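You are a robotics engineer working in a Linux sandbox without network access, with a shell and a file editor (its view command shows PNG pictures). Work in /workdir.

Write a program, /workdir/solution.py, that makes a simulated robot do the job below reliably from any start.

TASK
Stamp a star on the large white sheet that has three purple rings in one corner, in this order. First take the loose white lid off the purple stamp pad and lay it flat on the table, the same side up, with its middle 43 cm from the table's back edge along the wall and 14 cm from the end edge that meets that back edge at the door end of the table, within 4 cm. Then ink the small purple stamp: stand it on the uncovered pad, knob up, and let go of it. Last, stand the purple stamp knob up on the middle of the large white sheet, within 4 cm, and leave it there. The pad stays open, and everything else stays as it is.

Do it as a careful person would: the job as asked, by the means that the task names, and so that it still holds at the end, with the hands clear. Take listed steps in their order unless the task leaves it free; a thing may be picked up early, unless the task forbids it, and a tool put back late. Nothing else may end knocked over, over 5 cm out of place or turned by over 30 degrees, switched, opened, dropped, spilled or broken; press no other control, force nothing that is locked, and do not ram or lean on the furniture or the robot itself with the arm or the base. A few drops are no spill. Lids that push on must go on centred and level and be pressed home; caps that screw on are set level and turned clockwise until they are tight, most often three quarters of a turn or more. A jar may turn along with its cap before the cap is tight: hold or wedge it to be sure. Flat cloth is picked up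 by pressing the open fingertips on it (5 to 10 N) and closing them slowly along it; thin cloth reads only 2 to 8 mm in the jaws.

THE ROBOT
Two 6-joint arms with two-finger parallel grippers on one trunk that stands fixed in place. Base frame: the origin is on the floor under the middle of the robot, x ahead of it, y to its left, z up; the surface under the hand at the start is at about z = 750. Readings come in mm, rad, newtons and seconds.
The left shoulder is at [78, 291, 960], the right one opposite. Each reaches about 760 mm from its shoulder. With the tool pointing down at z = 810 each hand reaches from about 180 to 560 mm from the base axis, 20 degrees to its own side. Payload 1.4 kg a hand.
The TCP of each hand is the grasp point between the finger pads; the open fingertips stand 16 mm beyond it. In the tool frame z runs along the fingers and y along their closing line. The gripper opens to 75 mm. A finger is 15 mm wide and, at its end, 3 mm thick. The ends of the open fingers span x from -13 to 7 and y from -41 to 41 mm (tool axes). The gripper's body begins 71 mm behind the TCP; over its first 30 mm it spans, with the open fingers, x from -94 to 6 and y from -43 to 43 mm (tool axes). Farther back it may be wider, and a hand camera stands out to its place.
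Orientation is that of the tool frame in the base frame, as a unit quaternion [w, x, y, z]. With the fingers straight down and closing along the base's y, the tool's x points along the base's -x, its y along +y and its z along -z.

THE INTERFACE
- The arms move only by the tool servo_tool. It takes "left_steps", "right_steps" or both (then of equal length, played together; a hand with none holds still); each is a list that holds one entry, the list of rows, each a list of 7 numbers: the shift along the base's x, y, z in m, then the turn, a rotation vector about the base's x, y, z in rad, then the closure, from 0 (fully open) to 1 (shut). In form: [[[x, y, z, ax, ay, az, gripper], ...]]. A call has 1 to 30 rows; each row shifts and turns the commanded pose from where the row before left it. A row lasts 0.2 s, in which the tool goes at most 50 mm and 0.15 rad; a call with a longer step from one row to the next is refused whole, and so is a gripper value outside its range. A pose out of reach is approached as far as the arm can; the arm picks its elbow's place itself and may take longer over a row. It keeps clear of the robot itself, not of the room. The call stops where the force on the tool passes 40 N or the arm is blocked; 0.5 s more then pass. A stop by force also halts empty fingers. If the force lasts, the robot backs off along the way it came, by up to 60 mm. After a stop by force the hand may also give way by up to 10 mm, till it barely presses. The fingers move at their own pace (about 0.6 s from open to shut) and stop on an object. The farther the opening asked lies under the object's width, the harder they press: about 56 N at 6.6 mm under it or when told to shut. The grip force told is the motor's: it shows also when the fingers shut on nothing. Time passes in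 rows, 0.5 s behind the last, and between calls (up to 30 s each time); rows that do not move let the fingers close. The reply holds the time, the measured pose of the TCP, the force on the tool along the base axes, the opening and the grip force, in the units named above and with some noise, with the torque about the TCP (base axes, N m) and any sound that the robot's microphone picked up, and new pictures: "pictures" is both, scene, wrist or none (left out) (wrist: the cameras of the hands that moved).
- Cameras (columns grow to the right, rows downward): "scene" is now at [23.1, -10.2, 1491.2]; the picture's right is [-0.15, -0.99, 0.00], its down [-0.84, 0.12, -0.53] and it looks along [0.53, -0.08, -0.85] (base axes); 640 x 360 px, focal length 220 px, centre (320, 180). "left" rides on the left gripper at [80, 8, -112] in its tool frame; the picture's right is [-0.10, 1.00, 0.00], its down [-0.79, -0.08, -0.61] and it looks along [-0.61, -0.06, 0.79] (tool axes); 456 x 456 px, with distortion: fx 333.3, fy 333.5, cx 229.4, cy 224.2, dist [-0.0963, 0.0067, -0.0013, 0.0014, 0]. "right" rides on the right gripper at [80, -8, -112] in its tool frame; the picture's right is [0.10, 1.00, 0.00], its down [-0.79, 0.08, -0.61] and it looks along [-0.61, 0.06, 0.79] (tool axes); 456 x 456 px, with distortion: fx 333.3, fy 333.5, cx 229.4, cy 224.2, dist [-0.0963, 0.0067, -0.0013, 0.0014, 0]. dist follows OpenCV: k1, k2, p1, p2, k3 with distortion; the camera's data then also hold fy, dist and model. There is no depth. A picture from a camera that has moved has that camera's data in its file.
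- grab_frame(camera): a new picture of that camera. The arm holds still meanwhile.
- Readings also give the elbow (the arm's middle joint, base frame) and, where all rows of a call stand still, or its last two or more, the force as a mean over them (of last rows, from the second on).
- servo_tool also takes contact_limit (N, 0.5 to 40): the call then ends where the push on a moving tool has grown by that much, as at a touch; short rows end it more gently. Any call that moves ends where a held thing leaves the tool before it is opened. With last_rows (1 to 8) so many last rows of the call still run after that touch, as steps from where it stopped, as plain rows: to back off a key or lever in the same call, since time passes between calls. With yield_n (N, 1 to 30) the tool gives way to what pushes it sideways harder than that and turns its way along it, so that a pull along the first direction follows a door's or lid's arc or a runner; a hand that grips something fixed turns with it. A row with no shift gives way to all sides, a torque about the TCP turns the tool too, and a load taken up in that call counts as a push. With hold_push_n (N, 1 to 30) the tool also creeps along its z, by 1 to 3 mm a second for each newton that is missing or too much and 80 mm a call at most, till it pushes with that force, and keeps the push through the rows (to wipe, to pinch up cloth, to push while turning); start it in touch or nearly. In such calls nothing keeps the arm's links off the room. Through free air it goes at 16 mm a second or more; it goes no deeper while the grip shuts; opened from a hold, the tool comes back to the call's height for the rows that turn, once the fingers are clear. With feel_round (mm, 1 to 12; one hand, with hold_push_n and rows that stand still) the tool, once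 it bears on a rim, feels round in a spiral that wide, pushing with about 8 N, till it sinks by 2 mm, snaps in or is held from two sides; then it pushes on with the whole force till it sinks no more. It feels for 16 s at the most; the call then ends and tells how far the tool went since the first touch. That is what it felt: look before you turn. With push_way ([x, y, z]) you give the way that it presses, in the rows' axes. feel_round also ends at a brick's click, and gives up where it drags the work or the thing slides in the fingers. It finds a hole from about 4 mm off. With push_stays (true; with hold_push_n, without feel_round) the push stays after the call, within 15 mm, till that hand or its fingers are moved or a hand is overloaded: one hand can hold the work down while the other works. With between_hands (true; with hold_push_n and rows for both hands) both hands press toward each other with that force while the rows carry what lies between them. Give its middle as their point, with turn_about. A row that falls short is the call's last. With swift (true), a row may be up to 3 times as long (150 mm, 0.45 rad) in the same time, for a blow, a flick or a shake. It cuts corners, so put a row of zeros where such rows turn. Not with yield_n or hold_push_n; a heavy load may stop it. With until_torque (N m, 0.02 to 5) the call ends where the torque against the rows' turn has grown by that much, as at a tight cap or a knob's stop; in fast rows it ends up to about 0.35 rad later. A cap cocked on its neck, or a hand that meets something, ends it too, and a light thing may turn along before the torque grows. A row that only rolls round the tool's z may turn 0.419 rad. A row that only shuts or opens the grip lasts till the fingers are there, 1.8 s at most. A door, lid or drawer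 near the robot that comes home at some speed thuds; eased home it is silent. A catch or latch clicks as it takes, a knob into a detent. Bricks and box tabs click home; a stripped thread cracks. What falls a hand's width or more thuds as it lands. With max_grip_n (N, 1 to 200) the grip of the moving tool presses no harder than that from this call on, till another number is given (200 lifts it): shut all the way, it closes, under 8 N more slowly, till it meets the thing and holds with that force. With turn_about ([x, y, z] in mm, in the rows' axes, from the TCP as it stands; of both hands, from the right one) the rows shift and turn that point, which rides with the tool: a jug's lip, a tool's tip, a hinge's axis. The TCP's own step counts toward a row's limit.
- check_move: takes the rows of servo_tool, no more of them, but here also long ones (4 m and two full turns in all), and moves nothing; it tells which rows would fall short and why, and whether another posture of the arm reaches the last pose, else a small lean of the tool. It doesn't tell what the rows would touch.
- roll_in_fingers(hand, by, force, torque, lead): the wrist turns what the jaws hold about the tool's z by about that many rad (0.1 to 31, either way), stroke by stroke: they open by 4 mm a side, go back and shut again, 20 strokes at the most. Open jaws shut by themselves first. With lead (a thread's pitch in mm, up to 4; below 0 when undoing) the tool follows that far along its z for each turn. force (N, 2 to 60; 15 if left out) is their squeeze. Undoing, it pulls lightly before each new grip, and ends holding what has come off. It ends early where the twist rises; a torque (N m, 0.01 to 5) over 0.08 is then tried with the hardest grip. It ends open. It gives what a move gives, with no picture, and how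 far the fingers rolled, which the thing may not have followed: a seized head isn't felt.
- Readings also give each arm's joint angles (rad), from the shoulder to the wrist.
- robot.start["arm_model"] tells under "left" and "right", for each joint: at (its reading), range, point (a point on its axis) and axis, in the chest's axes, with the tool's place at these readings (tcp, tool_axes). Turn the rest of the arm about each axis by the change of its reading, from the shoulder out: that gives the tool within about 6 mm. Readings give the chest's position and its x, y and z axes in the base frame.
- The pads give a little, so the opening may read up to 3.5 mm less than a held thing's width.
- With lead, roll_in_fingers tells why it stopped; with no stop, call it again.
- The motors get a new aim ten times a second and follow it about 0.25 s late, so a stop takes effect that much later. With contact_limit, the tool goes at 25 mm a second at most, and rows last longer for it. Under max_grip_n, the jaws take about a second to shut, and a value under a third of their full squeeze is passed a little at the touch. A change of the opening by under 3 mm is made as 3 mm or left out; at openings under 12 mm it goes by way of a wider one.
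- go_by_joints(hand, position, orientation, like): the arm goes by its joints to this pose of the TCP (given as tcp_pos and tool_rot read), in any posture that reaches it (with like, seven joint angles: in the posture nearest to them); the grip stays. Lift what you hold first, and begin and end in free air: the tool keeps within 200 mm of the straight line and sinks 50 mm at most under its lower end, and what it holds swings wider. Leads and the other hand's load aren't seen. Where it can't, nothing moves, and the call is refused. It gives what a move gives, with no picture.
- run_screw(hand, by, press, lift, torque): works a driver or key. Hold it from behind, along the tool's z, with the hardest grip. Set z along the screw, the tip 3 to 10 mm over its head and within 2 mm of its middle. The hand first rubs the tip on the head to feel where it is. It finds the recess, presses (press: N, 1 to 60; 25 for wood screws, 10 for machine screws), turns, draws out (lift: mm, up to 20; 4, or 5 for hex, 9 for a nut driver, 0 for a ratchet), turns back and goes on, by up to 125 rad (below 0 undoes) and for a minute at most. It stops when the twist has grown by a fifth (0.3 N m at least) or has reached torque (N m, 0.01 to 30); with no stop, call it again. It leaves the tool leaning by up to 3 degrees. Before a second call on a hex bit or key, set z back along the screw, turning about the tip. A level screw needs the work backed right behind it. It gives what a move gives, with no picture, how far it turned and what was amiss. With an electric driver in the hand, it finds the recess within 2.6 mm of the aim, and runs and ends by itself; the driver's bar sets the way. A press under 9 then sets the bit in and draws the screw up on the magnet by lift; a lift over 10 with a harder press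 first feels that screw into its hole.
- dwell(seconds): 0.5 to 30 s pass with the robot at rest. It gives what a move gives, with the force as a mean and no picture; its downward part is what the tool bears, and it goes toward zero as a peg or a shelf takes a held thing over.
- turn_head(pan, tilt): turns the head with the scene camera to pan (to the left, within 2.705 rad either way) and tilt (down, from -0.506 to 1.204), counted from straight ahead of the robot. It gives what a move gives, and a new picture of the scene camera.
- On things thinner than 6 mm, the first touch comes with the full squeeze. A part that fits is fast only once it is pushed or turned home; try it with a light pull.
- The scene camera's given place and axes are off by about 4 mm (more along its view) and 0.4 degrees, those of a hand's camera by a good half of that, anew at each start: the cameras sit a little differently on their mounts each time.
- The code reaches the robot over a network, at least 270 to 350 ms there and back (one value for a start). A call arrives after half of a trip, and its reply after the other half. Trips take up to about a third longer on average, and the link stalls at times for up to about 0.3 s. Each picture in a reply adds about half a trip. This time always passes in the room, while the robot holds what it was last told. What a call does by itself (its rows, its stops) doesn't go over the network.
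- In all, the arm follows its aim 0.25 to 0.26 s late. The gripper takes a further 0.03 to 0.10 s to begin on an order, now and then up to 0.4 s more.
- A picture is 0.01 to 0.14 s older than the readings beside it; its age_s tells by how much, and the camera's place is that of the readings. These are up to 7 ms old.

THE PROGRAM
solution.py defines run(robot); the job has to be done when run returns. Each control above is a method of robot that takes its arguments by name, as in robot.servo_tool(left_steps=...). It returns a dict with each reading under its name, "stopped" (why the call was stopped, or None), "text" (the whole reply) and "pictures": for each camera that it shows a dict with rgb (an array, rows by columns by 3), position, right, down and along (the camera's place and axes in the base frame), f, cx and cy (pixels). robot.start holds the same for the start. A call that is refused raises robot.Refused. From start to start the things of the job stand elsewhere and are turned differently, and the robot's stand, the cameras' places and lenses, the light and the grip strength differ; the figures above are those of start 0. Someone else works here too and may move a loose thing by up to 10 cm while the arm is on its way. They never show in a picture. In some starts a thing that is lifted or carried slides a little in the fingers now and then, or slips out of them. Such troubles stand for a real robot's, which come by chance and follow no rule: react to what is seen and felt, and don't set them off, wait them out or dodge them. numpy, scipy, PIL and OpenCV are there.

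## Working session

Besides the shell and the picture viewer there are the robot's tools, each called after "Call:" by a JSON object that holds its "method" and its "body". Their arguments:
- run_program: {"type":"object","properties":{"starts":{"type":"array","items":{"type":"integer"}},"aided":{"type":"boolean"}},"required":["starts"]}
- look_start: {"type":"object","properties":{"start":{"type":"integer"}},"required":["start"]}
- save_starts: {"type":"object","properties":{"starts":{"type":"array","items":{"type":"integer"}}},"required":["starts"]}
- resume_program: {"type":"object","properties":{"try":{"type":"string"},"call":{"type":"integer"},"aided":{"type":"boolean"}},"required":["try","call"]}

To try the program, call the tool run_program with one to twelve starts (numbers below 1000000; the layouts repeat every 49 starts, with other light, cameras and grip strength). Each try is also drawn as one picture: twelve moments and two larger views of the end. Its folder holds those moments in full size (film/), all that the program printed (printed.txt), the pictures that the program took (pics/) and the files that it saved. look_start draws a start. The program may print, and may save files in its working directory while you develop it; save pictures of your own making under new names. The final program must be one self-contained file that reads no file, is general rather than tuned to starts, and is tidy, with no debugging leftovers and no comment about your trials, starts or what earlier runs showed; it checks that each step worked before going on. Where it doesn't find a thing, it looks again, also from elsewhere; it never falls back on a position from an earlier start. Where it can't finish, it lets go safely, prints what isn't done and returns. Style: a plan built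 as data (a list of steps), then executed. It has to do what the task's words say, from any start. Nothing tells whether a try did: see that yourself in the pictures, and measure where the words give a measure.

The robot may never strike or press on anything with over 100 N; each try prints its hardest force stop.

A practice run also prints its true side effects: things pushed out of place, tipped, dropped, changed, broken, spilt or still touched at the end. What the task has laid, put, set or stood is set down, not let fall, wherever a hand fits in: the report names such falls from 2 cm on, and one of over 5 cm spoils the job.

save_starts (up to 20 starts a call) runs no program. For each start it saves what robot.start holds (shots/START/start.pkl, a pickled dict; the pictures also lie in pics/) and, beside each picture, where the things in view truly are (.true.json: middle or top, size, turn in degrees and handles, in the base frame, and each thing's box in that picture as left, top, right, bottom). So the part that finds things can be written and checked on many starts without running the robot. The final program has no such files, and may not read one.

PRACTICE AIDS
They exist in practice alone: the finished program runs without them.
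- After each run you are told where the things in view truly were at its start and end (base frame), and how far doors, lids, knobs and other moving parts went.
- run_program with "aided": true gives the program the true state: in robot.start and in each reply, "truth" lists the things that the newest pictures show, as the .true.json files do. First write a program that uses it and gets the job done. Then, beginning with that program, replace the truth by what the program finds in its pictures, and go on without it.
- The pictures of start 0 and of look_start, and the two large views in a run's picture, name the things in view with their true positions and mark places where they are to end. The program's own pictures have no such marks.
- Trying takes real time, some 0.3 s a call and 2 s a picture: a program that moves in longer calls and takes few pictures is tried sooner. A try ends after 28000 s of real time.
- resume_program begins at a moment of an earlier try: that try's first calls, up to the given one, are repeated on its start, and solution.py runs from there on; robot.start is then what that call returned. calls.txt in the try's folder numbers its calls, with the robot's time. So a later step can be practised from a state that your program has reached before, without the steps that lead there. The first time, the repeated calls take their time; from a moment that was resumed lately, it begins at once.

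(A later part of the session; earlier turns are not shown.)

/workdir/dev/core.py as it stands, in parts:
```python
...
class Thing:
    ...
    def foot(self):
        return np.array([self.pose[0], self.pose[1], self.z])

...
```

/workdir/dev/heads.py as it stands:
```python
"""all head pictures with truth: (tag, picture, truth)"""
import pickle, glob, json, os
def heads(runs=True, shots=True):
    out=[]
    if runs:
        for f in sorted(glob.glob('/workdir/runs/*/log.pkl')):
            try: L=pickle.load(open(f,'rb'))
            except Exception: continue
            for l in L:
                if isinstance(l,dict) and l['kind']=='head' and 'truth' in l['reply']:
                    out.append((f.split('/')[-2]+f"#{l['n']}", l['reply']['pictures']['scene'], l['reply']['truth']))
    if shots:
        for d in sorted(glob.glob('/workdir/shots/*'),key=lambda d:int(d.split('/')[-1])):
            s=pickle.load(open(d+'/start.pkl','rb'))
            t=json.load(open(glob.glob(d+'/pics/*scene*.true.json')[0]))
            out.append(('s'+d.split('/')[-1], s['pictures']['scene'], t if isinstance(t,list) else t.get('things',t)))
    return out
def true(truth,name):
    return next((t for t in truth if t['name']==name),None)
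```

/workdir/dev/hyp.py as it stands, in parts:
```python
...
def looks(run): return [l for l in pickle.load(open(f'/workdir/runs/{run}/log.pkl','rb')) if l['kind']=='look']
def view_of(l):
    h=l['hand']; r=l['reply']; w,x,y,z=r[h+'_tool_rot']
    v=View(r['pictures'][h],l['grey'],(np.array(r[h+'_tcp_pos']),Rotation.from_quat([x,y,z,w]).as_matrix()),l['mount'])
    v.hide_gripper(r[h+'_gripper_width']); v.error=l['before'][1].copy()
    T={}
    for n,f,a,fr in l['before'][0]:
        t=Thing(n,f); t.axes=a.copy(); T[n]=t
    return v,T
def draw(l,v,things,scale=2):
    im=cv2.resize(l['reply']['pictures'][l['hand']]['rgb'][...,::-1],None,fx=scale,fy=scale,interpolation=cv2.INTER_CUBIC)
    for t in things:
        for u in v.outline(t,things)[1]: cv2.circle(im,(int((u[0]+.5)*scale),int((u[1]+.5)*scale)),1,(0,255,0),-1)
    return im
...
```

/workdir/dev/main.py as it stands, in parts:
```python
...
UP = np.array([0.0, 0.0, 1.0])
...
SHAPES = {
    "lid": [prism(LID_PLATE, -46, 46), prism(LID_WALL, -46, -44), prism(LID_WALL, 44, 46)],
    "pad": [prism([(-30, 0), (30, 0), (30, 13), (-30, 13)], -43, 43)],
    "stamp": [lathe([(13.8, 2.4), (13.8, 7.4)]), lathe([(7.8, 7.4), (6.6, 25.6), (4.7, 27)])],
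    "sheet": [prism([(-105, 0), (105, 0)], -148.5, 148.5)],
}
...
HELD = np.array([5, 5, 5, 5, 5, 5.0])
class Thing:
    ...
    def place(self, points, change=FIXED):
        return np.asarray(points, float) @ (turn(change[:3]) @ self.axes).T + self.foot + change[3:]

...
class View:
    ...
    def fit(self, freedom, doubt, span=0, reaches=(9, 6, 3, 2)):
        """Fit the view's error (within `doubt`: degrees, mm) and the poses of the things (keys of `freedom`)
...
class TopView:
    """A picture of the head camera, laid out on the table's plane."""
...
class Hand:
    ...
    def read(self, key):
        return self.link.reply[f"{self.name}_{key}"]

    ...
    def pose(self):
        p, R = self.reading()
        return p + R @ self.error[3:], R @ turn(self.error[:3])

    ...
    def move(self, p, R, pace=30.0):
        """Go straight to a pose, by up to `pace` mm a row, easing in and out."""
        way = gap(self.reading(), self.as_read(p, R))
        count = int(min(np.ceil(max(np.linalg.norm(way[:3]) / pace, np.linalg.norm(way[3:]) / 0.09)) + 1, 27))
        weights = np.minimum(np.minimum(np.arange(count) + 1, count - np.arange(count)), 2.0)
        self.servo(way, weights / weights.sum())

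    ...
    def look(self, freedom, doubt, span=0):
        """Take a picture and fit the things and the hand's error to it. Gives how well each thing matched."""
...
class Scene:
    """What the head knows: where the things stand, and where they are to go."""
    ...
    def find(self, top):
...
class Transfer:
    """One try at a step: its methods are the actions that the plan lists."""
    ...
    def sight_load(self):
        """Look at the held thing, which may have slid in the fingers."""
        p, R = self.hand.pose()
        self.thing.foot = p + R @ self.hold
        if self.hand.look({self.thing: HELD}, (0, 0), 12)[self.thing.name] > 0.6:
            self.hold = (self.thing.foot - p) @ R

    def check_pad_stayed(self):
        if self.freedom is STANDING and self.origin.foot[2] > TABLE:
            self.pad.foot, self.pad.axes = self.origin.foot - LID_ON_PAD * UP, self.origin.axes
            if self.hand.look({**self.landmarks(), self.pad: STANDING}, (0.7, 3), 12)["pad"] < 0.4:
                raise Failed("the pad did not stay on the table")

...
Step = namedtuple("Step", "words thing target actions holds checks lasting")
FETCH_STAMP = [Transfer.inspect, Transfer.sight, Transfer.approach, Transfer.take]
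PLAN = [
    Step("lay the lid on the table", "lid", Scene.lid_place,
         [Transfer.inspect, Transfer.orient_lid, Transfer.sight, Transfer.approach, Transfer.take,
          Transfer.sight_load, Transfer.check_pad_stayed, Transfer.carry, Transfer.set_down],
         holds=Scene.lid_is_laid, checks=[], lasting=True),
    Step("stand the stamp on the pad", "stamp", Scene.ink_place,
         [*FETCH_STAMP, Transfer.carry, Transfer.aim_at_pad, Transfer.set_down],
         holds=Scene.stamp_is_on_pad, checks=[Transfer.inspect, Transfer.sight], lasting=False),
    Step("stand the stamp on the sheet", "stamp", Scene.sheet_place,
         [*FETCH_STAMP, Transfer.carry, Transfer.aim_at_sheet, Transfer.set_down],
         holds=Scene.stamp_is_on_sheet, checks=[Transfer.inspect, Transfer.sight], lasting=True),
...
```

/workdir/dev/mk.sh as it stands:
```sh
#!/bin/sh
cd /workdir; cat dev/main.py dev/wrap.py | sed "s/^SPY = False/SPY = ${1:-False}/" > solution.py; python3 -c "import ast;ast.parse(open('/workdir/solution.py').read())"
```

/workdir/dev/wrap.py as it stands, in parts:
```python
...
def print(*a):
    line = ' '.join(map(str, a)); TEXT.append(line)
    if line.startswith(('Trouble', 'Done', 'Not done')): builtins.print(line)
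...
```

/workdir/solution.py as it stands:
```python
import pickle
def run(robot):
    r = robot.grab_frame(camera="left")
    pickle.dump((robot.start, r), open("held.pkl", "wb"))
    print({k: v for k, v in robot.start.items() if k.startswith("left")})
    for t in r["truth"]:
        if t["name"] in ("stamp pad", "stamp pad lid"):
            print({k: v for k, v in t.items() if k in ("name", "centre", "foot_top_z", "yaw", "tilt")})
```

```bash
cd /workdir; cat dev/hyp.py; cat > dev/sag.py <<'E'
from hyp import *
import pickle,glob
from heads import true
cv2.setNumThreads(1)
np.set_printoptions(precision=1,suppress=True,linewidth=200)
V=np.vstack(SHAPES['lid'])
def cases():
    out=[]
    for d in sorted(glob.glob('/workdir/runs/0[12][0-9]*')):
        run=d.split('/')[-1]
        if int(run[:3])<14 or not glob.glob(d+'/log.pkl'): continue
        for l in looks(run):
            b=l['before']; fr={n:f for n,_,_,f in b[0]}
            if 'lid' in fr and np.array_equal(fr['lid'],HELD) and true(l['reply']['truth'],'stamp pad lid'): out.append((run,l))
    l=dict([c for c in out if c[0].startswith('021')][0][1]); s,r=pickle.load(open('/workdir/runs/025_start4910/held.pkl','rb'))
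    l['reply']={**s,**r}; out.append(('sag',l))
    return out
if __name__=='__main__':
    for run,l in cases():
        t=true(l['reply']['truth'],'stamp pad lid'); row=f"{run:14s} true low {t['foot_top_z'][0]:.0f} top {t['foot_top_z'][1]:.0f} w{l['reply'][l['hand']+'_gripper_width']}"
        for fr,span,re in ((HELD,12,(9,6,3,2)),(np.array([10,10,10,6,6,8.]),21,(14,9,6,3,2))):
            v,T=view_of(l); m=v.fit({T['lid']:fr},(0,0),span,re)['lid']
            row+=f" | q{m:.2f} low {T['lid'].place(V)[:,2].min():.0f} foot {T['lid'].foot[2]:.0f} y{T['lid'].yaw:.0f}"
            if run=='sag': cv2.imwrite(f'/tmp/sag{span}.png',draw(l,v,[T['lid']],2))
        print(row)
E
cd dev; python3 sag.py
```

```text
import sys,pickle,copy,time; sys.path.insert(0,'/workdir/dev')
from main import *
np.set_printoptions(precision=1,suppress=True,linewidth=200)
def looks(run): return [l for l in pickle.load(open(f'/workdir/runs/{run}/log.pkl','rb')) if l['kind']=='look']
def view_of(l):
    h=l['hand']; r=l['reply']; w,x,y,z=r[h+'_tool_rot']
    v=View(r['pictures'][h],l['grey'],(np.array(r[h+'_tcp_pos']),Rotation.from_quat([x,y,z,w]).as_matrix()),l['mount'])
    v.hide_gripper(r[h+'_gripper_width']); v.error=l['before'][1].copy()
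    T={}
    for n,f,a,fr in l['before'][0]:
        t=Thing(n,f); t.axes=a.copy(); T[n]=t
    return v,T
def draw(l,v,things,scale=2):
    im=cv2.resize(l['reply']['pictures'][l['hand']]['rgb'][...,::-1],None,fx=scale,fy=scale,interpolation=cv2.INTER_CUBIC)
    for t in things:
        for u in v.outline(t,things)[1]: cv2.circle(im,(int((u[0]+.5)*scale),int((u[1]+.5)*scale)),1,(0,255,0),-1)
    return im
def th(t): return f"{t.name}{t.foot}y{t.yaw:.1f} up{t.axes[:,2]*57.3}"
if __name__=='__main__':
    ims=[]
    for run,n in (('014_start11',6),('014_start11',28)):
        l=next(l for l in looks(run) if l['n']==n)
        v,T=view_of(l); e0=v.error.copy()
        m=v.fit({T['sheet']:FIXED},(4,10),57); print(run,n,'sheet alone',m,v.error)
        for flip in (0,180):
            for name,z,tilt,fr in (('flat',T['lid'].foot[2],0,STANDING),('tilt',756,8,np.array([3,3,8,25,25,2.])),('perch',763,0,np.array([3,3,8,25,25,2.]))):
                t0=time.time()
                lid=Thing('lid',np.r_[T['lid'].foot[:2],z],T['lid'].yaw); lid.axes=lid.axes@turn([0,-tilt,0])@turn(flip*UP)
                v.error=e0.copy()
                m=v.fit({T['sheet']:FIXED,lid:fr},(4,10),57)
                print(' ',flip,name,{k:round(x,2) for k,x in m.items()},v.error,th(lid),round(time.time()-t0,1))
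                if n==28: ims.append(draw(l,v,[T['sheet'],lid],1))
    cv2.imwrite('/tmp/h.png',np.vstack([np.hstack(ims[:3]),np.hstack(ims[3:])]))
014_start11    true low 773 top 786 w64.5 | q0.88 low 774 foot 775 y-18 | q0.92 low 775 foot 775 y-18
014_start12    true low 774 top 787 w64.1 | q0.82 low 775 foot 775 y-18 | q0.81 low 775 foot 775 y-18
014_start15    true low 767 top 781 w63.9 | q0.90 low 768 foot 769 y-16 | q0.90 low 768 foot 769 y-16
014_start2     true low 773 top 786 w64.6 | q0.91 low 774 foot 774 y-15 | q0.91 low 774 foot 774 y-15
014_start21    true low 773 top 786 w64.5 | q0.89 low 775 foot 775 y-19 | q0.89 low 775 foot 775 y-19
014_start3     true low 768 top 781 w64.8 | q0.89 low 769 foot 769 y-17 | q0.89 low 769 foot 769 y-17
015_start0     true low 771 top 784 w64.8 | q0.87 low 773 foot 773 y-17 | q0.87 low 773 foot 773 y-17
015_start10    true low 772 top 785 w64.4 | q0.87 low 772 foot 773 y-17 | q0.83 low 773 foot 774 y-19
015_start4     true low 772 top 785 w65.0 | q0.92 low 773 foot 773 y-19 | q0.92 low 773 foot 773 y-19
015_start7     true low 772 top 785 w64.2 | q0.88 low 773 foot 774 y-17 | q0.88 low 773 foot 774 y-17
015_start8     true low 770 top 783 w64.1 | q0.88 low 770 foot 770 y-18 | q0.88 low 770 foot 771 y-19
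015_start9     true low 771 top 783 w64.0 | q0.88 low 772 foot 772 y-16 | q0.88 low 772 foot 772 y-16
016_start13    true low 771 top 784 w64.2 | q0.88 low 773 foot 773 y-17 | q0.89 low 773 foot 773 y-17
016_start14    true low 772 top 785 w64.6 | q0.88 low 773 foot 773 y-18 | q0.86 low 773 foot 773 y-19
016_start16    true low 769 top 783 w64.8 | q0.93 low 771 foot 771 y-19 | q0.93 low 771 foot 771 y-19
016_start17    true low 772 top 785 w64.8 | q0.89 low 773 foot 774 y-17 | q0.89 low 773 foot 774 y-17
016_start18    true low 767 top 781 w64.2 | q0.84 low 768 foot 768 y-18 | q0.84 low 768 foot 768 y-18
016_start19    true low 771 top 785 w64.7 | q0.89 low 772 foot 773 y-18 | q0.89 low 772 foot 773 y-18
016_start20    true low 768 top 782 w64.6 | q0.90 low 770 foot 770 y-18 | q0.90 low 770 foot 770 y-18
016_start22    true low 773 top 787 w64.7 | q0.88 low 774 foot 774 y-17 | q0.88 low 774 foot 774 y-17
016_start23    true low 774 top 788 w64.5 | q0.84 low 775 foot 775 y-17 | q0.84 low 775 foot 775 y-17
016_start24    true low 772 top 785 w64.0 | q0.85 low 774 foot 774 y-19 | q0.85 low 774 foot 774 y-19
017_start25    true low 772 top 785 w64.6 | q0.88 low 773 foot 773 y-18 | q0.87 low 773 foot 773 y-18
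017_start26    true low 768 top 781 w64.0 | q0.86 low 768 foot 768 y-17 | q0.86 low 768 foot 768 y-17
017_start27    true low 766 top 780 w64.4 | q0.87 low 767 foot 768 y-18 | q0.88 low 767 foot 768 y-18
017_start28    true low 770 top 783 w64.8 | q0.88 low 772 foot 772 y-18 | q0.88 low 772 foot 772 y-18
017_start29    true low 775 top 789 w64.6 | q0.85 low 775 foot 776 y-19 | q0.83 low 775 foot 776 y-19
017_start30    true low 767 top 781 w64.0 | q0.85 low 769 foot 769 y-17 | q0.85 low 769 foot 769 y-17
017_start31    true low 770 top 784 w64.4 | q0.88 low 772 foot 772 y-17 | q0.88 low 772 foot 772 y-17
017_start32    true low 772 top 785 w64.6 | q0.88 low 774 foot 774 y-18 | q0.84 low 774 foot 775 y-20
017_start33    true low 771 top 784 w63.9 | q0.88 low 773 foot 773 y-18 | q0.88 low 773 foot 773 y-18
017_start34    true low 772 top 785 w65.0 | q0.87 low 774 foot 774 y-19 | q0.87 low 774 foot 774 y-19
018_start23    true low 774 top 787 w64.2 | q0.84 low 776 foot 776 y-17 | q0.84 low 776 foot 776 y-17
018_start25    true low 774 top 787 w64.7 | q0.88 low 775 foot 775 y-18 | q0.87 low 775 foot 775 y-18
018_start33    true low 772 top 785 w64.2 | q0.85 low 774 foot 774 y-18 | q0.83 low 774 foot 774 y-18
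018_start35    true low 770 top 783 w64.1 | q0.88 low 772 foot 772 y-17 | q0.88 low 772 foot 772 y-17
018_start36    true low 772 top 785 w64.1 | q0.89 low 774 foot 774 y-16 | q0.89 low 774 foot 774 y-16
018_start37    true low 773 top 787 w64.6 | q0.90 low 774 foot 774 y-18 | q0.90 low 774 foot 774 y-18
018_start38    true low 771 top 784 w64.4 | q0.86 low 772 foot 772 y-18 | q0.87 low 772 foot 772 y-18
018_start39    true low 768 top 782 w64.2 | q0.88 low 769 foot 769 y-16 | q0.89 low 769 foot 769 y-16
019_start13    true low 769 top 782 w63.8 | q0.85 low 772 foot 772 y-17 | q0.86 low 771 foot 772 y-17
019_start19    true low 773 top 786 w64.7 | q0.86 low 774 foot 774 y-18 | q0.86 low 774 foot 774 y-18
019_start31    true low 770 top 783 w64.8 | q0.87 low 771 foot 771 y-18 | q0.87 low 771 foot 771 y-18
019_start37    true low 770 top 783 w64.1 | q0.88 low 771 foot 771 y-18 | q0.88 low 771 foot 771 y-18
019_start38    true low 768 top 782 w64.9 | q0.84 low 769 foot 770 y-18 | q0.84 low 769 foot 770 y-18
021_start4910  true low 770 top 784 w64.8 | q0.88 low 771 foot 771 y-18 | q0.89 low 771 foot 771 y-18
sag            true low 758 top 780 w62.6 | q0.91 low 759 foot 763 y-8 | q0.92 low 759 foot 763 y-8
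```

```bash
cd /workdir; python3 - <<'E'
p='/workdir/dev/main.py'
s=open(p).read()
def rep(a,b):
    global s
    assert s.count(a)==1,a
    s=s.replace(a,b)
rep('''    def check_pad_stayed(self):
''','''    def lift_clear(self):
        """Lift on by as much as the thing hangs low or askew in the fingers, so that it cannot catch on the pad."""
        clear = self.level
        for _ in range(3):
            self.sight_load()
            height, corners = self.thing.foot[2], self.thing.place(np.vstack(SHAPES[self.thing.name]))
            self.level = clear + np.clip(height - corners[:, 2].min(), 0, 12)
            if height > self.level - 3.5:
                return
            p, R = self.hand.pose()
            self.hand.move(p + min(self.level - height, 15) * UP, R, pace=6)

    def check_pad_stayed(self):
''')
rep('''FETCH_STAMP = [Transfer.inspect, Transfer.sight, Transfer.approach, Transfer.take]
''','''PICK_UP = [Transfer.sight, Transfer.approach, Transfer.take, Transfer.lift_clear]
''')
rep('''         [Transfer.inspect, Transfer.orient_lid, Transfer.sight, Transfer.approach, Transfer.take,
          Transfer.sight_load, Transfer.check_pad_stayed, Transfer.carry, Transfer.set_down],
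''','''         [Transfer.inspect, Transfer.orient_lid, *PICK_UP, Transfer.check_pad_stayed, Transfer.carry,
          Transfer.set_down],
''')
rep('''[*FETCH_STAMP, Transfer.carry, Transfer.aim_at_pad''','''[Transfer.inspect, *PICK_UP, Transfer.carry, Transfer.aim_at_pad''')
rep('''[*FETCH_STAMP, Transfer.carry, Transfer.aim_at_sheet''','''[Transfer.inspect, *PICK_UP, Transfer.carry, Transfer.aim_at_sheet''')
rep('''        self.thing.foot = p + R @ self.hold
        if self.hand.look({self.thing: HELD}, (0, 0), 12)[self.thing.name] > 0.6:
            self.hold = (self.thing.foot - p) @ R
''','''        self.thing.foot, axes = p + R @ self.hold, self.thing.axes
        if self.hand.look({self.thing: HELD}, (0, 0), 12)[self.thing.name] > 0.6:
            self.hold = (self.thing.foot - p) @ R
        else:
            self.thing.foot, self.thing.axes = p + R @ self.hold, axes
''')
open(p,'w').write(s)
E
sh dev/mk.sh False
```

```text
(no output)
```

Call:
{"method": "run_program", "body": {"starts": [4910,9802,9803,9806,9811,9812,9815,9818,9821,9823,9827,9829], "aided": true}}

```text
start 4910: the program ran to its end; ended at 290 s after 138 calls; force stops 0; side effects: none; picture: runs/026_start4910/film.png
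truly, at the start (base frame, mm): stamp pad lid middle [602.0, 84.0, 758.0], turned -19.0 degrees; door end table area top [357.0, 166.0, 750.0], turned -45.0 degrees; star stamp middle [578.0, -20.0, 763.0], turned -125.0 degrees; stamp pad middle [603.0, 85.0, 757.0], turned -19.0 degrees; stamped sheet middle [681.0, -154.0, 750.0], its own corners [[501.0, -184.0, 750.0], [649.0, -333.0, 750.0], [860.0, -124.0, 750.0], [712.0, 25.0, 750.0]], 100% lying open
truly, at the end (base frame, mm): stamp pad lid middle [367.0, 158.0, 756.0], turned -42.0 degrees; door end table area top [357.0, 166.0, 750.0], turned -45.0 degrees; star stamp middle [673.0, -157.0, 764.0], turned -140.0 degrees; stamp pad middle [604.0, 83.0, 757.0], turned -19.0 degrees; stamped sheet middle [681.0, -154.0, 750.0], its own corners [[501.0, -184.0, 750.0], [649.0, -333.0, 750.0], [860.0, -124.0, 750.0], [712.0, 25.0, 750.0]], 100% lying open
Trouble at 'lay the lid on the table': the lid slipped out of the fingers
Trouble at 'lay the lid on the table': the lid is not where it was seen
Done.

start 9802: the program ran to its end; ended at 215 s after 100 calls; force stops 0; side effects: none; picture: runs/026_start9802/film.png
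truly, at the start (base frame, mm): stamp pad lid middle [602.0, 84.0, 758.0], turned -19.0 degrees; door end table area top [357.0, 166.0, 750.0], turned -45.0 degrees; star stamp middle [614.0, -33.0, 763.0], turned 29.0 degrees; stamp pad middle [603.0, 85.0, 757.0], turned -19.0 degrees; stamped sheet middle [681.0, -154.0, 750.0], its own corners [[501.0, -184.0, 750.0], [649.0, -333.0, 750.0], [860.0, -124.0, 750.0], [712.0, 25.0, 750.0]], 100% lying open
truly, at the end (base frame, mm): stamp pad lid middle [369.0, 163.0, 756.0], turned -43.0 degrees; door end table area top [357.0, 166.0, 750.0], turned -45.0 degrees; star stamp middle [676.0, -160.0, 764.0], turned 16.0 degrees; stamp pad middle [600.0, 86.0, 757.0], turned -18.0 degrees; stamped sheet middle [681.0, -154.0, 750.0], its own corners [[501.0, -184.0, 750.0], [649.0, -333.0, 750.0], [860.0, -124.0, 750.0], [712.0, 25.0, 750.0]], 100% lying open
Done.

start 9803: the program ran to its end; ended at 210 s after 99 calls; force stops 0; side effects: none; picture: runs/026_start9803/film.png
truly, at the start (base frame, mm): stamp pad lid middle [602.0, 84.0, 758.0], turned -19.0 degrees; door end table area top [357.0, 166.0, 750.0], turned -45.0 degrees; star stamp middle [549.0, -51.0, 763.0], turned 161.0 degrees; stamp pad middle [603.0, 85.0, 757.0], turned -19.0 degrees; stamped sheet middle [681.0, -154.0, 750.0], its own corners [[501.0, -184.0, 750.0], [649.0, -333.0, 750.0], [860.0, -124.0, 750.0], [712.0, 25.0, 750.0]], 100% lying open
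truly, at the end (base frame, mm): stamp pad lid middle [362.0, 165.0, 756.0], turned -45.0 degrees; door end table area top [357.0, 166.0, 750.0], turned -45.0 degrees; star stamp middle [671.0, -160.0, 764.0], turned 151.0 degrees; stamp pad middle [601.0, 86.0, 757.0], turned -19.0 degrees; stamped sheet middle [681.0, -154.0, 750.0], its own corners [[501.0, -184.0, 750.0], [649.0, -333.0, 750.0], [860.0, -124.0, 750.0], [712.0, 25.0, 750.0]], 100% lying open
Done.

start 9806: the program ran to its end; ended at 256 s after 122 calls; force stops 0; side effects: none; picture: runs/026_start9806/film.png
truly, at the start (base frame, mm): stamp pad lid middle [638.0, 49.0, 758.0], turned -19.0 degrees; door end table area top [392.0, 131.0, 750.0], turned -45.0 degrees; star stamp middle [697.0, -34.0, 763.0], turned 152.0 degrees; stamp pad middle [638.0, 50.0, 757.0], turned -19.0 degrees; stamped sheet middle [716.0, -189.0, 750.0], its own corners [[537.0, -219.0, 750.0], [684.0, -368.0, 750.0], [895.0, -159.0, 750.0], [748.0, -10.0, 750.0]], 100% lying open
truly, at the end (base frame, mm): stamp pad lid middle [393.0, 119.0, 756.0], turned -47.0 degrees; door end table area top [392.0, 131.0, 750.0], turned -45.0 degrees; star stamp middle [716.0, -189.0, 764.0], turned 140.0 degrees; stamp pad middle [637.0, 51.0, 757.0], turned -19.0 degrees; stamped sheet middle [716.0, -189.0, 750.0], its own corners [[537.0, -219.0, 750.0], [684.0, -368.0, 750.0], [895.0, -159.0, 750.0], [748.0, -10.0, 750.0]], 100% lying open
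Done.

start 9811: the program ran to its end; ended at 228 s after 107 calls; force stops 0; side effects: none; picture: runs/026_start9811/film.png
truly, at the start (base frame, mm): stamp pad lid middle [638.0, 119.0, 758.0], turned -19.0 degrees; door end table area top [392.0, 202.0, 750.0], turned -45.0 degrees; star stamp middle [593.0, -70.0, 763.0], turned 138.0 degrees; stamp pad middle [638.0, 120.0, 757.0], turned -19.0 degrees; stamped sheet middle [716.0, -119.0, 750.0], its own corners [[537.0, -149.0, 750.0], [684.0, -298.0, 750.0], [895.0, -89.0, 750.0], [748.0, 60.0, 750.0]], 100% lying open
truly, at the end (base frame, mm): stamp pad lid middle [394.0, 195.0, 756.0], turned -48.0 degrees; door end table area top [392.0, 202.0, 750.0], turned -45.0 degrees; star stamp middle [708.0, -125.0, 764.0], turned 131.0 degrees; stamp pad middle [637.0, 122.0, 757.0], turned -20.0 degrees; stamped sheet middle [716.0, -119.0, 750.0], its own corners [[537.0, -149.0, 750.0], [685.0, -298.0, 750.0], [896.0, -89.0, 750.0], [748.0, 60.0, 750.0]], 100% lying open
Done.

start 9812: the program ran to its end; ended at 223 s after 101 calls; force stops 0; side effects: none; picture: runs/026_start9812/film.png
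truly, at the start (base frame, mm): stamp pad lid middle [638.0, 119.0, 758.0], turned -19.0 degrees; door end table area top [392.0, 202.0, 750.0], turned -45.0 degrees; star stamp middle [587.0, 6.0, 763.0], turned 7.0 degrees; stamp pad middle [638.0, 120.0, 757.0], turned -19.0 degrees; stamped sheet middle [716.0, -119.0, 750.0], its own corners [[537.0, -149.0, 750.0], [684.0, -298.0, 750.0], [895.0, -89.0, 750.0], [748.0, 60.0, 750.0]], 100% lying open
truly, at the end (base frame, mm): stamp pad lid middle [394.0, 200.0, 756.0], turned -43.0 degrees; door end table area top [392.0, 202.0, 750.0], turned -45.0 degrees; star stamp middle [709.0, -123.0, 764.0], turned -2.0 degrees; stamp pad middle [634.0, 122.0, 757.0], turned -16.0 degrees; stamped sheet middle [720.0, -109.0, 750.0], its own corners [[540.0, -138.0, 750.0], [687.0, -288.0, 750.0], [899.0, -81.0, 750.0], [753.0, 70.0, 750.0]], 100% lying open
Done.

start 9815: the program ran to its end; ended at 220 s after 102 calls; force stops 0; side effects: none; picture: runs/026_start9815/film.png
truly, at the start (base frame, mm): stamp pad lid middle [638.0, 48.0, 758.0], turned -19.0 degrees; door end table area top [392.0, 131.0, 750.0], turned -45.0 degrees; star stamp middle [568.0, -60.0, 763.0], turned -126.0 degrees; stamp pad middle [638.0, 50.0, 757.0], turned -19.0 degrees; stamped sheet middle [716.0, -190.0, 750.0], its own corners [[537.0, -219.0, 750.0], [684.0, -369.0, 750.0], [895.0, -160.0, 750.0], [748.0, -11.0, 750.0]], 100% lying open
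truly, at the end (base frame, mm): stamp pad lid middle [403.0, 130.0, 756.0], turned -45.0 degrees; door end table area top [392.0, 131.0, 750.0], turned -45.0 degrees; star stamp middle [712.0, -193.0, 764.0], turned -137.0 degrees; stamp pad middle [634.0, 53.0, 757.0], turned -20.0 degrees; stamped sheet middle [717.0, -189.0, 750.0], its own corners [[538.0, -219.0, 750.0], [685.0, -368.0, 750.0], [896.0, -159.0, 750.0], [748.0, -10.0, 750.0]], 100% lying open
Done.

start 9818: the program ran to its end; ended at 228 s after 109 calls; force stops 0; side effects: none; picture: runs/026_start9818/film.png
truly, at the start (base frame, mm): stamp pad lid middle [638.0, 119.0, 758.0], turned -19.0 degrees; door end table area top [392.0, 202.0, 750.0], turned -45.0 degrees; star stamp middle [587.0, -52.0, 763.0], turned -170.0 degrees; stamp pad middle [638.0, 120.0, 757.0], turned -19.0 degrees; stamped sheet middle [716.0, -119.0, 750.0], its own corners [[537.0, -149.0, 750.0], [684.0, -298.0, 750.0], [895.0, -89.0, 750.0], [748.0, 60.0, 750.0]], 100% lying open
truly, at the end (base frame, mm): stamp pad lid middle [403.0, 205.0, 756.0], turned -42.0 degrees; door end table area top [392.0, 202.0, 750.0], turned -45.0 degrees; star stamp middle [713.0, -116.0, 764.0], turned -170.0 degrees; stamp pad middle [636.0, 121.0, 757.0], turned -16.0 degrees; stamped sheet middle [716.0, -119.0, 750.0], its own corners [[537.0, -149.0, 750.0], [684.0, -298.0, 750.0], [896.0, -89.0, 750.0], [748.0, 60.0, 750.0]], 100% lying open
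Done.

start 9821: the program ran to its end; ended at 217 s after 101 calls; force stops 0; side effects: none; picture: runs/026_start9821/film.png
truly, at the start (base frame, mm): stamp pad lid middle [602.0, 84.0, 758.0], turned -19.0 degrees; door end table area top [357.0, 166.0, 750.0], turned -45.0 degrees; star stamp middle [590.0, -44.0, 763.0], turned -18.0 degrees; stamp pad middle [603.0, 85.0, 757.0], turned -19.0 degrees; stamped sheet middle [681.0, -154.0, 750.0], its own corners [[501.0, -184.0, 750.0], [649.0, -333.0, 750.0], [860.0, -124.0, 750.0], [712.0, 25.0, 750.0]], 100% lying open
truly, at the end (base frame, mm): stamp pad lid middle [364.0, 155.0, 756.0], turned -43.0 degrees; door end table area top [357.0, 166.0, 750.0], turned -45.0 degrees; star stamp middle [675.0, -160.0, 764.0], turned -31.0 degrees; stamp pad middle [600.0, 87.0, 757.0], turned -17.0 degrees; stamped sheet middle [681.0, -154.0, 750.0], its own corners [[502.0, -184.0, 750.0], [649.0, -333.0, 750.0], [860.0, -124.0, 750.0], [713.0, 25.0, 750.0]], 100% lying open
Done.

start 9823: the program ran to its end; ended at 228 s after 105 calls; force stops 0; side effects: none; picture: runs/026_start9823/film.png
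truly, at the start (base frame, mm): stamp pad lid middle [638.0, 48.0, 758.0], turned -19.0 degrees; door end table area top [392.0, 131.0, 750.0], turned -45.0 degrees; star stamp middle [586.0, -91.0, 763.0], turned -160.0 degrees; stamp pad middle [638.0, 50.0, 757.0], turned -19.0 degrees; stamped sheet middle [716.0, -190.0, 750.0], its own corners [[537.0, -219.0, 750.0], [684.0, -369.0, 750.0], [895.0, -160.0, 750.0], [748.0, -11.0, 750.0]], 100% lying open
truly, at the end (base frame, mm): stamp pad lid middle [391.0, 124.0, 756.0], turned -44.0 degrees; door end table area top [392.0, 131.0, 750.0], turned -45.0 degrees; star stamp middle [709.0, -192.0, 764.0], turned -172.0 degrees; stamp pad middle [637.0, 50.0, 757.0], turned -19.0 degrees; stamped sheet middle [716.0, -190.0, 750.0], its own corners [[537.0, -219.0, 750.0], [684.0, -369.0, 750.0], [895.0, -160.0, 750.0], [748.0, -11.0, 750.0]], 100% lying open
Done.

start 9827: the program ran to its end; ended at 221 s after 104 calls; force stops 0; side effects: none; picture: runs/026_start9827/film.png
truly, at the start (base frame, mm): stamp pad lid middle [638.0, 48.0, 758.0], turned -19.0 degrees; door end table area top [392.0, 131.0, 750.0], turned -45.0 degrees; star stamp middle [581.0, -78.0, 763.0], turned 163.0 degrees; stamp pad middle [638.0, 50.0, 757.0], turned -19.0 degrees; stamped sheet middle [716.0, -190.0, 750.0], its own corners [[537.0, -219.0, 750.0], [684.0, -369.0, 750.0], [895.0, -160.0, 750.0], [748.0, -11.0, 750.0]], 100% lying open
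truly, at the end (base frame, mm): stamp pad lid middle [408.0, 136.0, 756.0], turned -38.0 degrees; door end table area top [392.0, 131.0, 750.0], turned -45.0 degrees; star stamp middle [704.0, -194.0, 764.0], turned 151.0 degrees; stamp pad middle [636.0, 48.0, 757.0], turned -16.0 degrees; stamped sheet middle [716.0, -190.0, 750.0], its own corners [[537.0, -220.0, 750.0], [684.0, -369.0, 750.0], [895.0, -160.0, 750.0], [748.0, -11.0, 750.0]], 100% lying open
Done.

start 9829: the program ran to its end; ended at 246 s after 120 calls; force stops 0; side effects: none; picture: runs/026_start9829/film.png
truly, at the start (base frame, mm): stamp pad lid middle [602.0, 84.0, 758.0], turned -19.0 degrees; door end table area top [357.0, 166.0, 750.0], turned -45.0 degrees; star stamp middle [547.0, -66.0, 763.0], turned 118.0 degrees; stamp pad middle [603.0, 85.0, 757.0], turned -19.0 degrees; stamped sheet middle [681.0, -154.0, 750.0], its own corners [[501.0, -184.0, 750.0], [649.0, -333.0, 750.0], [860.0, -124.0, 750.0], [712.0, 25.0, 750.0]], 100% lying open
truly, at the end (base frame, mm): stamp pad lid middle [366.0, 175.0, 756.0], turned -44.0 degrees; door end table area top [357.0, 166.0, 750.0], turned -45.0 degrees; star stamp middle [672.0, -156.0, 764.0], turned 86.0 degrees; stamp pad middle [600.0, 85.0, 757.0], turned -18.0 degrees; stamped sheet middle [681.0, -154.0, 750.0], its own corners [[501.0, -184.0, 750.0], [649.0, -333.0, 750.0], [860.0, -124.0, 750.0], [712.0, 25.0, 750.0]], 100% lying open
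Trouble at 'stand the stamp on the pad': the stamp is not where it was seen
Done.
```

```bash
cd /workdir; grep -n -A22 '== aim_at_sheet' runs/026_start9812/log.txt | cut -c1-250; echo; for d in runs/026_*; do echo "$(basename $d): $(awk '/^== lift_clear/{f=1;n=0;next} /^==|^Trouble/{if(f){printf "%d ", n}; f=0} f&&/^LOOK/{n++}' $d/log.txt)"; done
```

```text
111:== aim_at_sheet right 54
112-HEADFIT {'sheet': np.float64(0.734375)} sheet[ 720.8 -113.   750. ]y44.8t0 | lid[394, 200]z750y-43t0 stamp[711, -119]z785y-3t1 pad[634, 122]z750y-16t0 sheet[716, -119]
113-LOOK #86 r err[-0.1  0.3 -2.4 -1.   0.3  1.3] tcp[ 713.3 -117.5  812.6] stamp[ 722.9 -114.5  781.2]y-15.9t6q0.73 | lid[394, 200]z750y-43t0 stamp[711, -119]z785y-3t1 pad[634, 122]z750y-16t0 sheet[716, -119]
114-LOOK #87 r err[-1.  -0.8 -2.1 -2.9  5.  -0.7] tcp[ 711.7 -113.2  815.5] sh1.00 | lid[394, 200]z750y-43t0 stamp[711, -119]z785y-3t1 pad[634, 122]z750y-16t0 sheet[716, -119]
115-   sheet sheet[ 720.8 -113.   750. ]y44.8t0
116-== set_down right 54
117-  #88 t191.0 r d[ -0.1  -2.7 -24.8] at[ 710.8 -120.1  787.1] F[-7.4 -1.9  2.1] w12.0 g21.4 el0.88 cam791   
118-   stand at read z 778.7
119-  #89 t192.8 r d[ 0.9  0.2 -1.3] at[ 712.5 -119.6  784.7] F[-10.4  -2.8   2. ] w12.0 g21.2 el0.87 cam788   
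120-  #90 t194.5 r d[-1.6 -0.5 -8.4] at[ 710.8 -120.2  777.8] F[-8.2 -2.3  2.4] w12.0 g21.2 el0.87 cam783   
121-  #91 t197.2 r d[ 0.   0.  -0.1] at[ 710.8 -120.5  777.3] F[-7.7 -2.   2.1] w37.9 g0.1 el0.86 cam782   
122-  #92 t199.4 r d[ 1.1  0.3 29. ] at[ 708.3 -121.8  786.3] F[ 1.5  0.8 -2.1] w37.9 g0.1 el0.86 cam793   
123-  #93 t202.1 r d[-25.5  -7.2  67.1] at[ 687.1 -127.8  858.9] F[ 7.7  2.3 -1.7] w37.9 g0.1 el1.05 cam865   
124-  #94 t207.4 r d[-460.3 -395.   142.5] at[ 225.6 -521.6 1008.7] F[-3.   4.2 -3.3] w74.9 g0.0 el1.50 cam1121   
125-SURVEY #95 sheet[ 725.1 -103.5  750. ]y44.5t0 lid[397.7 205.2 750. ]y-43.3t0 pad[639.3 128.7 750. ]y-16.0t0 stamp[ 711.7 -115.6  750. ]y0.0t0 goal [399.2 202.4 750. ] | lid[394, 200]z750y-43t0 stamp[709, -123]z750y-2t0 pad[634, 122]z750y-16t0 she
126-== inspect right None
127-  #96 t215.3 r d[ 383.8  375.3 -141.4] at[ 606.4 -149.3  871.2] F[-9.2 -2.9 -0.9] w52.1 g0.0 el1.12 cam919   
128-LOOK #97 r err[-1.3 -1.1 -1.8 -4.2  1.3  0.1] tcp[ 609.6 -147.2  873.5] sh1.00 | lid[394, 200]z750y-43t0 stamp[709, -123]z750y-2t0 pad[634, 122]z750y-16t0 sheet[720, -109]
129-LOOK #98 r err[-1.4 -1.1 -1.8 -4.2  1.2  0.1] tcp[ 609.6 -147.3  873.5] sh1.00 | lid[394, 200]z750y-43t0 stamp[709, -123]z750y-2t0 pad[634, 122]z750y-16t0 sheet[720, -109]
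130-== sight right None
131-LOOK #99 r err[-1.3 -1.  -1.8 -4.4  1.3  0.1] tcp[ 609.7 -147.2  873.6] sh1.00 stamp[ 714.7 -117.3  750. ]y-10.9t0q1.00 | lid[394, 200]z750y-43t0 stamp[709, -123]z750y-2t0 pad[634, 122]z750y-16t0 sheet[720, -109]
132-  #100 t222.5 r d[-379.5 -371.6  137.7] at[ 229.3 -516.3 1004.8] F[-2.3  3.2 -1.8] w74.9 g0.1 el1.53 cam1116   
133-SURVEY #101 sheet[ 725.1 -103.5  750. ]y44.5t0 lid[397.7 205.2 750. ]y-43.3t0 pad[639.4 128.6 750. ]y-16.5t0 stamp[ 712.  -115.8  750. ]y0.0t0 goal [399.2 202.4 750. ] | lid[394, 200]z750y-43t0 stamp[709, -123]z750y-2t0 pad[634, 122]z750y-16t0 sh

026_start4910: 1 1 1 1 
026_start9802: 1 1 1 
026_start9803: 1 1 1 
026_start9806: 1 2 2 
026_start9811: 1 1 1 
026_start9812: 1 1 1 
026_start9815: 1 1 1 
026_start9818: 1 2 1 
026_start9821: 1 1 1 
026_start9823: 1 1 1 
026_start9827: 1 1 2 
026_start9829: 1 1 1 
```

```bash
cd /workdir; sed -n 18,75p runs/026_start4910/log.txt | cut -c1-230
```

```text
LOOK #15 l err[  1.5  -3.9  -1.8   5.   -4.3 -10.4] tcp[552.8  95.1 772.3] sh0.86 lid[596.1  83.3 752.3]y-18.2t0q0.94 | lid[602, 84]z752y-19t0 stamp[578, -20]z750y-125t0 pad[603, 85]z750y-19t0 sheet[681, -154]
== take left 28
  #16 t32.4 l d[0. 0. 0.] at[560.9  99.1 761.8] F[-3.4  2.   1.2] w64.8 g10.6 el1.12 cam831   
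  #17 t34.9 l d[ 4.5 -1.9 32.2] at[560.1  99.4 776.5] F[ 1.3 -0.1 -2.8] w64.8 g11.3 el1.10 cam847   
  #18 t36.8 l d[-2.   0.2  2.4] at[558.9  99.6 779.9] F[ 1.4  0.  -2.9] w64.8 g10.8 el1.10 cam851   
== lift_clear left 28
LOOK #19 l err[  1.5  -3.9  -1.8   5.   -4.3 -10.4] tcp[549.5  96.4 787.3] lid[594.7  83.2 770.2]y-18.2t1q0.85 | lid[601, 84]z768y-18t1 stamp[578, -20]z750y-125t0 pad[603, 85]z750y-18t0 sheet[681, -154]
== check_pad_stayed left 28
LOOK #20 l err[ 1.4 -3.7 -1.9  4.4 -4.5 -8.9] tcp[550.7  96.1 786.1] sh0.88 pad[598.6  83.4 750. ]y-18.1t0q0.93 | lid[601, 84]z768y-18t1 stamp[578, -20]z750y-125t0 pad[603, 85]z750y-18t0 sheet[681, -154]
== carry left 28
  #21 t40.8 l d[-55.4  24.9   0.9] at[505.9 122.1 786.8] F[ 5.6 -2.5 -2.2] w52.8 g0.7 el1.56 cam856  stopped in row 9 (left hand): the held thing left the tool; the commanded pose is now the measured one 
  #22 t43.0 l d[0. 0. 0.] at[505.8 121.8 786.8] F[ 0.2 -0.2  0.1] w74.5 g0.0 el1.56 cam856   
Trouble at 'lay the lid on the table': the lid slipped out of the fingers
  #23 t45.7 l d[-24.    9.9  66. ] at[484.  131.7 848.3] F[ 4.4 -2.5 -1.1] w74.5 g0.1 el1.60 cam918   
  #24 t50.3 l d[-256.9  397.   140.2] at[225.7 526.8 992.8] F[-2.6 -4.4 -2.8] w74.5 g0.1 el1.49 cam1110   
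SURVEY #26 sheet[ 677.2 -154.5  750. ]y44.6t0 lid[561.5  89.  752.3]y-16.0t0 stamp[571.7 -19.7 750. ]y0.0t0 pad[561.5  89.  750. ]y-16.0t0 goal [357.2 162.7 750. ] | lid[557, 90]z750y-19t8 stamp[578, -20]z750y-125t0 pad[603, 85]z7
== inspect left None
  #27 t59.0 l d[ 243.8 -395.7 -129.8] at[464.7 135.  863.9] F[-3.6  2.3  0.4] w74.5 g0.1 el1.85 cam920   
LOOK #28 l err[  0.7  -4.2  -1.   -1.7  -6.7 -11.3] tcp[458.  130.2 874.2] sh1.00 | lid[557, 90]z750y-19t8 stamp[578, -20]z750y-125t0 pad[603, 85]z750y-18t0 sheet[681, -154]
LOOK #29 l err[  0.7  -4.2  -1.   -1.6  -6.8 -11.2] tcp[457.9 130.1 874.2] sh1.00 | lid[557, 90]z750y-19t8 stamp[578, -20]z750y-125t0 pad[603, 85]z750y-18t0 sheet[681, -154]
== orient_lid left None
   lid lid[561.   85.8 757.3]y-19.9t2 propped
== sight left None
LOOK #31 l err[  0.7  -4.2  -1.   -1.6  -6.7 -11.2] tcp[458.  130.2 874.2] sh1.00 lid[561.   85.9 757.3]y-19.9t2q0.87 | lid[557, 90]z750y-19t8 stamp[578, -20]z750y-125t0 pad[603, 85]z750y-18t0 sheet[681, -154]
== approach left None
  #32 t65.5 l d[ 54.6 -28.5 -55.3] at[522.5 105.2 810.7] F[-5.9  3.1  0.4] w74.5 g0.0 el1.38 cam880   
LOOK #33 l err[ 1.6 -3.9 -1.4  1.3 -6.3 -8.4] tcp[516.8  99.8 817.8] sh0.95 lid[554.   94.6 760. ]y-19.1t7q0.07 | lid[536, 38]z750y-19t0 stamp[578, -20]z750y-125t0 pad[603, 85]z750y-18t0 sheet[681, -154]
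LOOK #34 l err[ 1.6 -3.9 -1.4  1.3 -6.3 -8.4] tcp[516.8  99.8 817.8] lid[579.7  91.7 757.8]y-18.5t2q0.55 | lid[536, 38]z750y-19t0 stamp[578, -20]z750y-125t0 pad[603, 85]z750y-18t0 sheet[681, -154]
Trouble at 'lay the lid on the table': the lid is not where it was seen
  #35 t69.5 l d[-22.    9.7  49.9] at[502.6 114.2 852.5] F[ 5.8 -2.5 -0.9] w74.5 g0.0 el1.46 cam921   
  #36 t74.2 l d[-276.2  412.7  139.2] at[224.5 524.4 996.7] F[-2.6 -4.4 -2.5] w74.5 g0.0 el1.49 cam1114   
SURVEY #38 sheet[ 678.1 -152.   750. ]y44.7t0 lid[534.2  40.9 750. ]y-19.6t0 pad[604.2  89.9 750. ]y-19.2t0 stamp[576.1 -19.1 750. ]y0.0t0 goal [357.2 162.7 750. ] | lid[536, 38]z750y-19t0 stamp[578, -20]z750y-125t0 pad[603, 85]z7
== inspect left None
  #39 t82.8 l d[ 221.7 -430.2 -134.7] at[442.9  99.8 863.3] F[-4.3  3.2  0.1] w74.5 g0.0 el1.87 cam919   
LOOK #40 l err[  0.8  -4.1  -1.   -2.2  -4.7 -10.1] tcp[437.6  96.9 872.9] sh1.00 | lid[536, 38]z750y-19t0 stamp[578, -20]z750y-125t0 pad[603, 85]z750y-18t0 sheet[681, -154]
LOOK #41 l err[  0.8  -4.1  -1.   -2.2  -4.8 -10.2] tcp[437.6  96.9 873. ] sh1.00 | lid[536, 38]z750y-19t0 stamp[578, -20]z750y-125t0 pad[603, 85]z750y-18t0 sheet[681, -154]
== orient_lid left None
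   lid lid[533.4  39.6 750. ]y-19.3t0 flat
== sight left None
LOOK #43 l err[  0.6  -4.1  -1.   -1.8  -5.9 -11. ] tcp[436.4  96.3 873.5] sh1.00 lid[533.5  39.5 750. ]y-19.2t0q0.95 | lid[536, 38]z750y-19t0 stamp[578, -20]z750y-125t0 pad[603, 85]z750y-18t0 sheet[681, -154]
== approach left None
  #44 t89.0 l d[ 47.4 -40.4 -59.2] at[493.6  57.6 806.8] F[-6.   4.3  0.2] w74.5 g0.1 el1.40 cam876   
LOOK #45 l err[ 1.9 -3.6 -1.8  3.8 -7.1 -9.6] tcp[485.   51.8 813.9] sh0.97 lid[530.7  37.8 750. ]y-19.1t0q0.97 | lid[536, 38]z750y-19t0 stamp[578, -20]z750y-125t0 pad[603, 85]z750y-18t0 sheet[681, -154]
  #46 t92.1 l d[  0.2  -0.1 -25.1] at[495.   55.6 784.2] F[-0.3  0.7  2. ] w74.5 g0.1 el1.41 cam853   
LOOK #47 l err[ 1.9 -3.5 -2.   3.8 -7.2 -9.3] tcp[486.6  49.5 790.8] sh0.97 lid[530.5  37.7 750. ]y-19.0t0q0.98 | lid[536, 38]z750y-19t0 stamp[578, -20]z750y-125t0 pad[603, 85]z750y-18t0 sheet[681, -154]
  #48 t95.1 l d[ -1.    1.8 -20.7] at[495.1  56.9 765. ] F[-0.2  0.5  2.3] w74.5 g0.0 el1.43 cam833   
LOOK #49 l err[  2.   -3.6  -2.    4.6  -7.4 -10.2] tcp[485.5  50.7 772.1] sh0.96 lid[529.3  37.7 750. ]y-19.1t0q0.95 | lid[536, 38]z750y-19t0 stamp[578, -20]z750y-125t0 pad[603, 85]z750y-18t0 sheet[681, -154]
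== take left 28
  #50 t98.7 l d[0. 0. 0.] at[495.3  57.  764.5] F[0.  0.3 2.2] w64.4 g9.2 el1.43 cam833   
  #51 t101.1 l d[ 4.7 -2.9 34.7] at[493.2  57.8 781.7] F[ 0.4  0.6 -2.8] w64.4 g9.4 el1.41 cam851   
  #52 t103.0 l d[2.7 0.2 4.8] at[495.6  57.3 786.7] F[ 0.9 -0.3 -2.3] w64.4 g9.6 el1.40 cam855   
== lift_clear left 28
LOOK #53 l err[  2.   -3.6  -2.    4.6  -7.4 -10.2] tcp[486.   51.1 793.7] lid[529.4  39.6 772.7]y-15.9t0q0.71 | lid[535, 39]z772y-16t0 stamp[578, -20]z750y-125t0 pad[603, 85]z750y-19t0 sheet[681, -154]
== check_pad_stayed left 28
== carry left 28
  #54 t106.5 l d[-53.9  45.8  -1.1] at[443.7 101.6 791.3] F[ 2.7 -2.4 -1.9] w64.4 g9.7 el1.84 cam859   
  #55 t109.3 l d[-53.8  45.5  -0.8] at[390.4 147.3 792.7] F[ 3.7 -2.8 -1.9] w64.4 g9.6 el2.19 cam860   
  #56 t112.2 l d[-53.1  45.   -0.9] at[337.3 192.3 792.8] F[ 3.6 -2.2 -2.1] w64.4 g9.2 el2.48 cam860   
```

```bash
cd /workdir/dev; cat > blank.py <<'E'
from hyp import *
import traceback, warnings
L=pickle.load(open('/workdir/runs/026_start9802/log.pkl','rb'))
rng=np.random.default_rng(0)
def variants(rgb):
    yield 'black',np.zeros_like(rgb)
    yield 'grey',np.full_like(rgb,120)
    yield 'noise',rng.integers(0,255,rgb.shape).astype(np.uint8)
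    yield 'wood',np.zeros_like(rgb)+np.array([90,50,25],np.uint8)
    yield 'flip',rgb[::-1].copy()
    half=rgb.copy(); half[:,:rgb.shape[1]//2]=30; yield 'half',half
head=next(l for l in L if l['kind']=='head')['reply']['pictures']['scene']
for n,im in variants(head['rgb']):
    try: Scene(None,None).find(TopView({**head,'rgb':im})); print('head',n,'found')
    except Failed as f: print('head',n,'Failed',f)
    except Exception as e: print('head',n,'CRASH',repr(e))
ls=[l for l in L if l['kind']=='look']
for l in ls[::4]:
    pic=l['reply']['pictures'][l['hand']]; orig=pic['rgb']; row=[]
    for n,im in list(variants(orig))+[('away',orig)]:
        pic['rgb']=im
        try:
            v,T=view_of(l); b=l['before']
            if n=='away':
                for t in T.values(): t.foot=t.foot+[-600,900,0]
            m=v.fit({T[k]:f for k,_,_,f in b[0]},b[2],b[3]); row.append(f"{n}:{max(m.values()):.2f}")
        except Exception as e: row.append(f"{n}:CRASH {e!r}")
    pic['rgb']=orig; print(l['n'],[k[0] for k in l['before'][0]],*row)
E
python3 blank.py 2>&1 | cut -c1-260
```

```text
numpy/_core/fromnumeric.py:3860: RuntimeWarning: Mean of empty slice.
  return _methods._mean(a, axis=axis, dtype=dtype,
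numpy/_core/_methods.py:136: RuntimeWarning: invalid value encountered in divide
  ret = um.true_divide(
head black Failed the table was not found
head grey Failed the table was not found
head noise Failed the table's edges were not found
head wood Failed the table was not found
head flip found
head half Failed the table's edges were not found
6 ['sheet'] black:0.00 grey:0.00 noise:0.54 wood:0.00 flip:0.28 half:0.00 away:0.00
13 ['sheet', 'lid'] black:0.00 grey:0.00 noise:0.58 wood:0.00 flip:0.26 half:0.42 away:0.00
35 ['sheet'] black:0.00 grey:0.00 noise:0.57 wood:0.00 flip:0.30 half:0.36 away:0.00
41 ['sheet', 'stamp'] black:0.00 grey:0.00 noise:0.54 wood:0.00 flip:0.24 half:0.45 away:0.00
62 ['sheet'] black:0.00 grey:0.00 noise:0.51 wood:0.00 flip:0.32 half:0.22 away:0.00
69 ['sheet'] black:0.00 grey:0.00 noise:0.60 wood:0.00 flip:0.14 half:0.00 away:0.00
79 ['stamp'] black:0.00 grey:0.00 noise:0.70 wood:0.00 flip:0.00 half:0.36 away:0.00
97 ['sheet'] black:0.00 grey:0.00 noise:0.49 wood:0.00 flip:0.15 half:0.51 away:0.00
```

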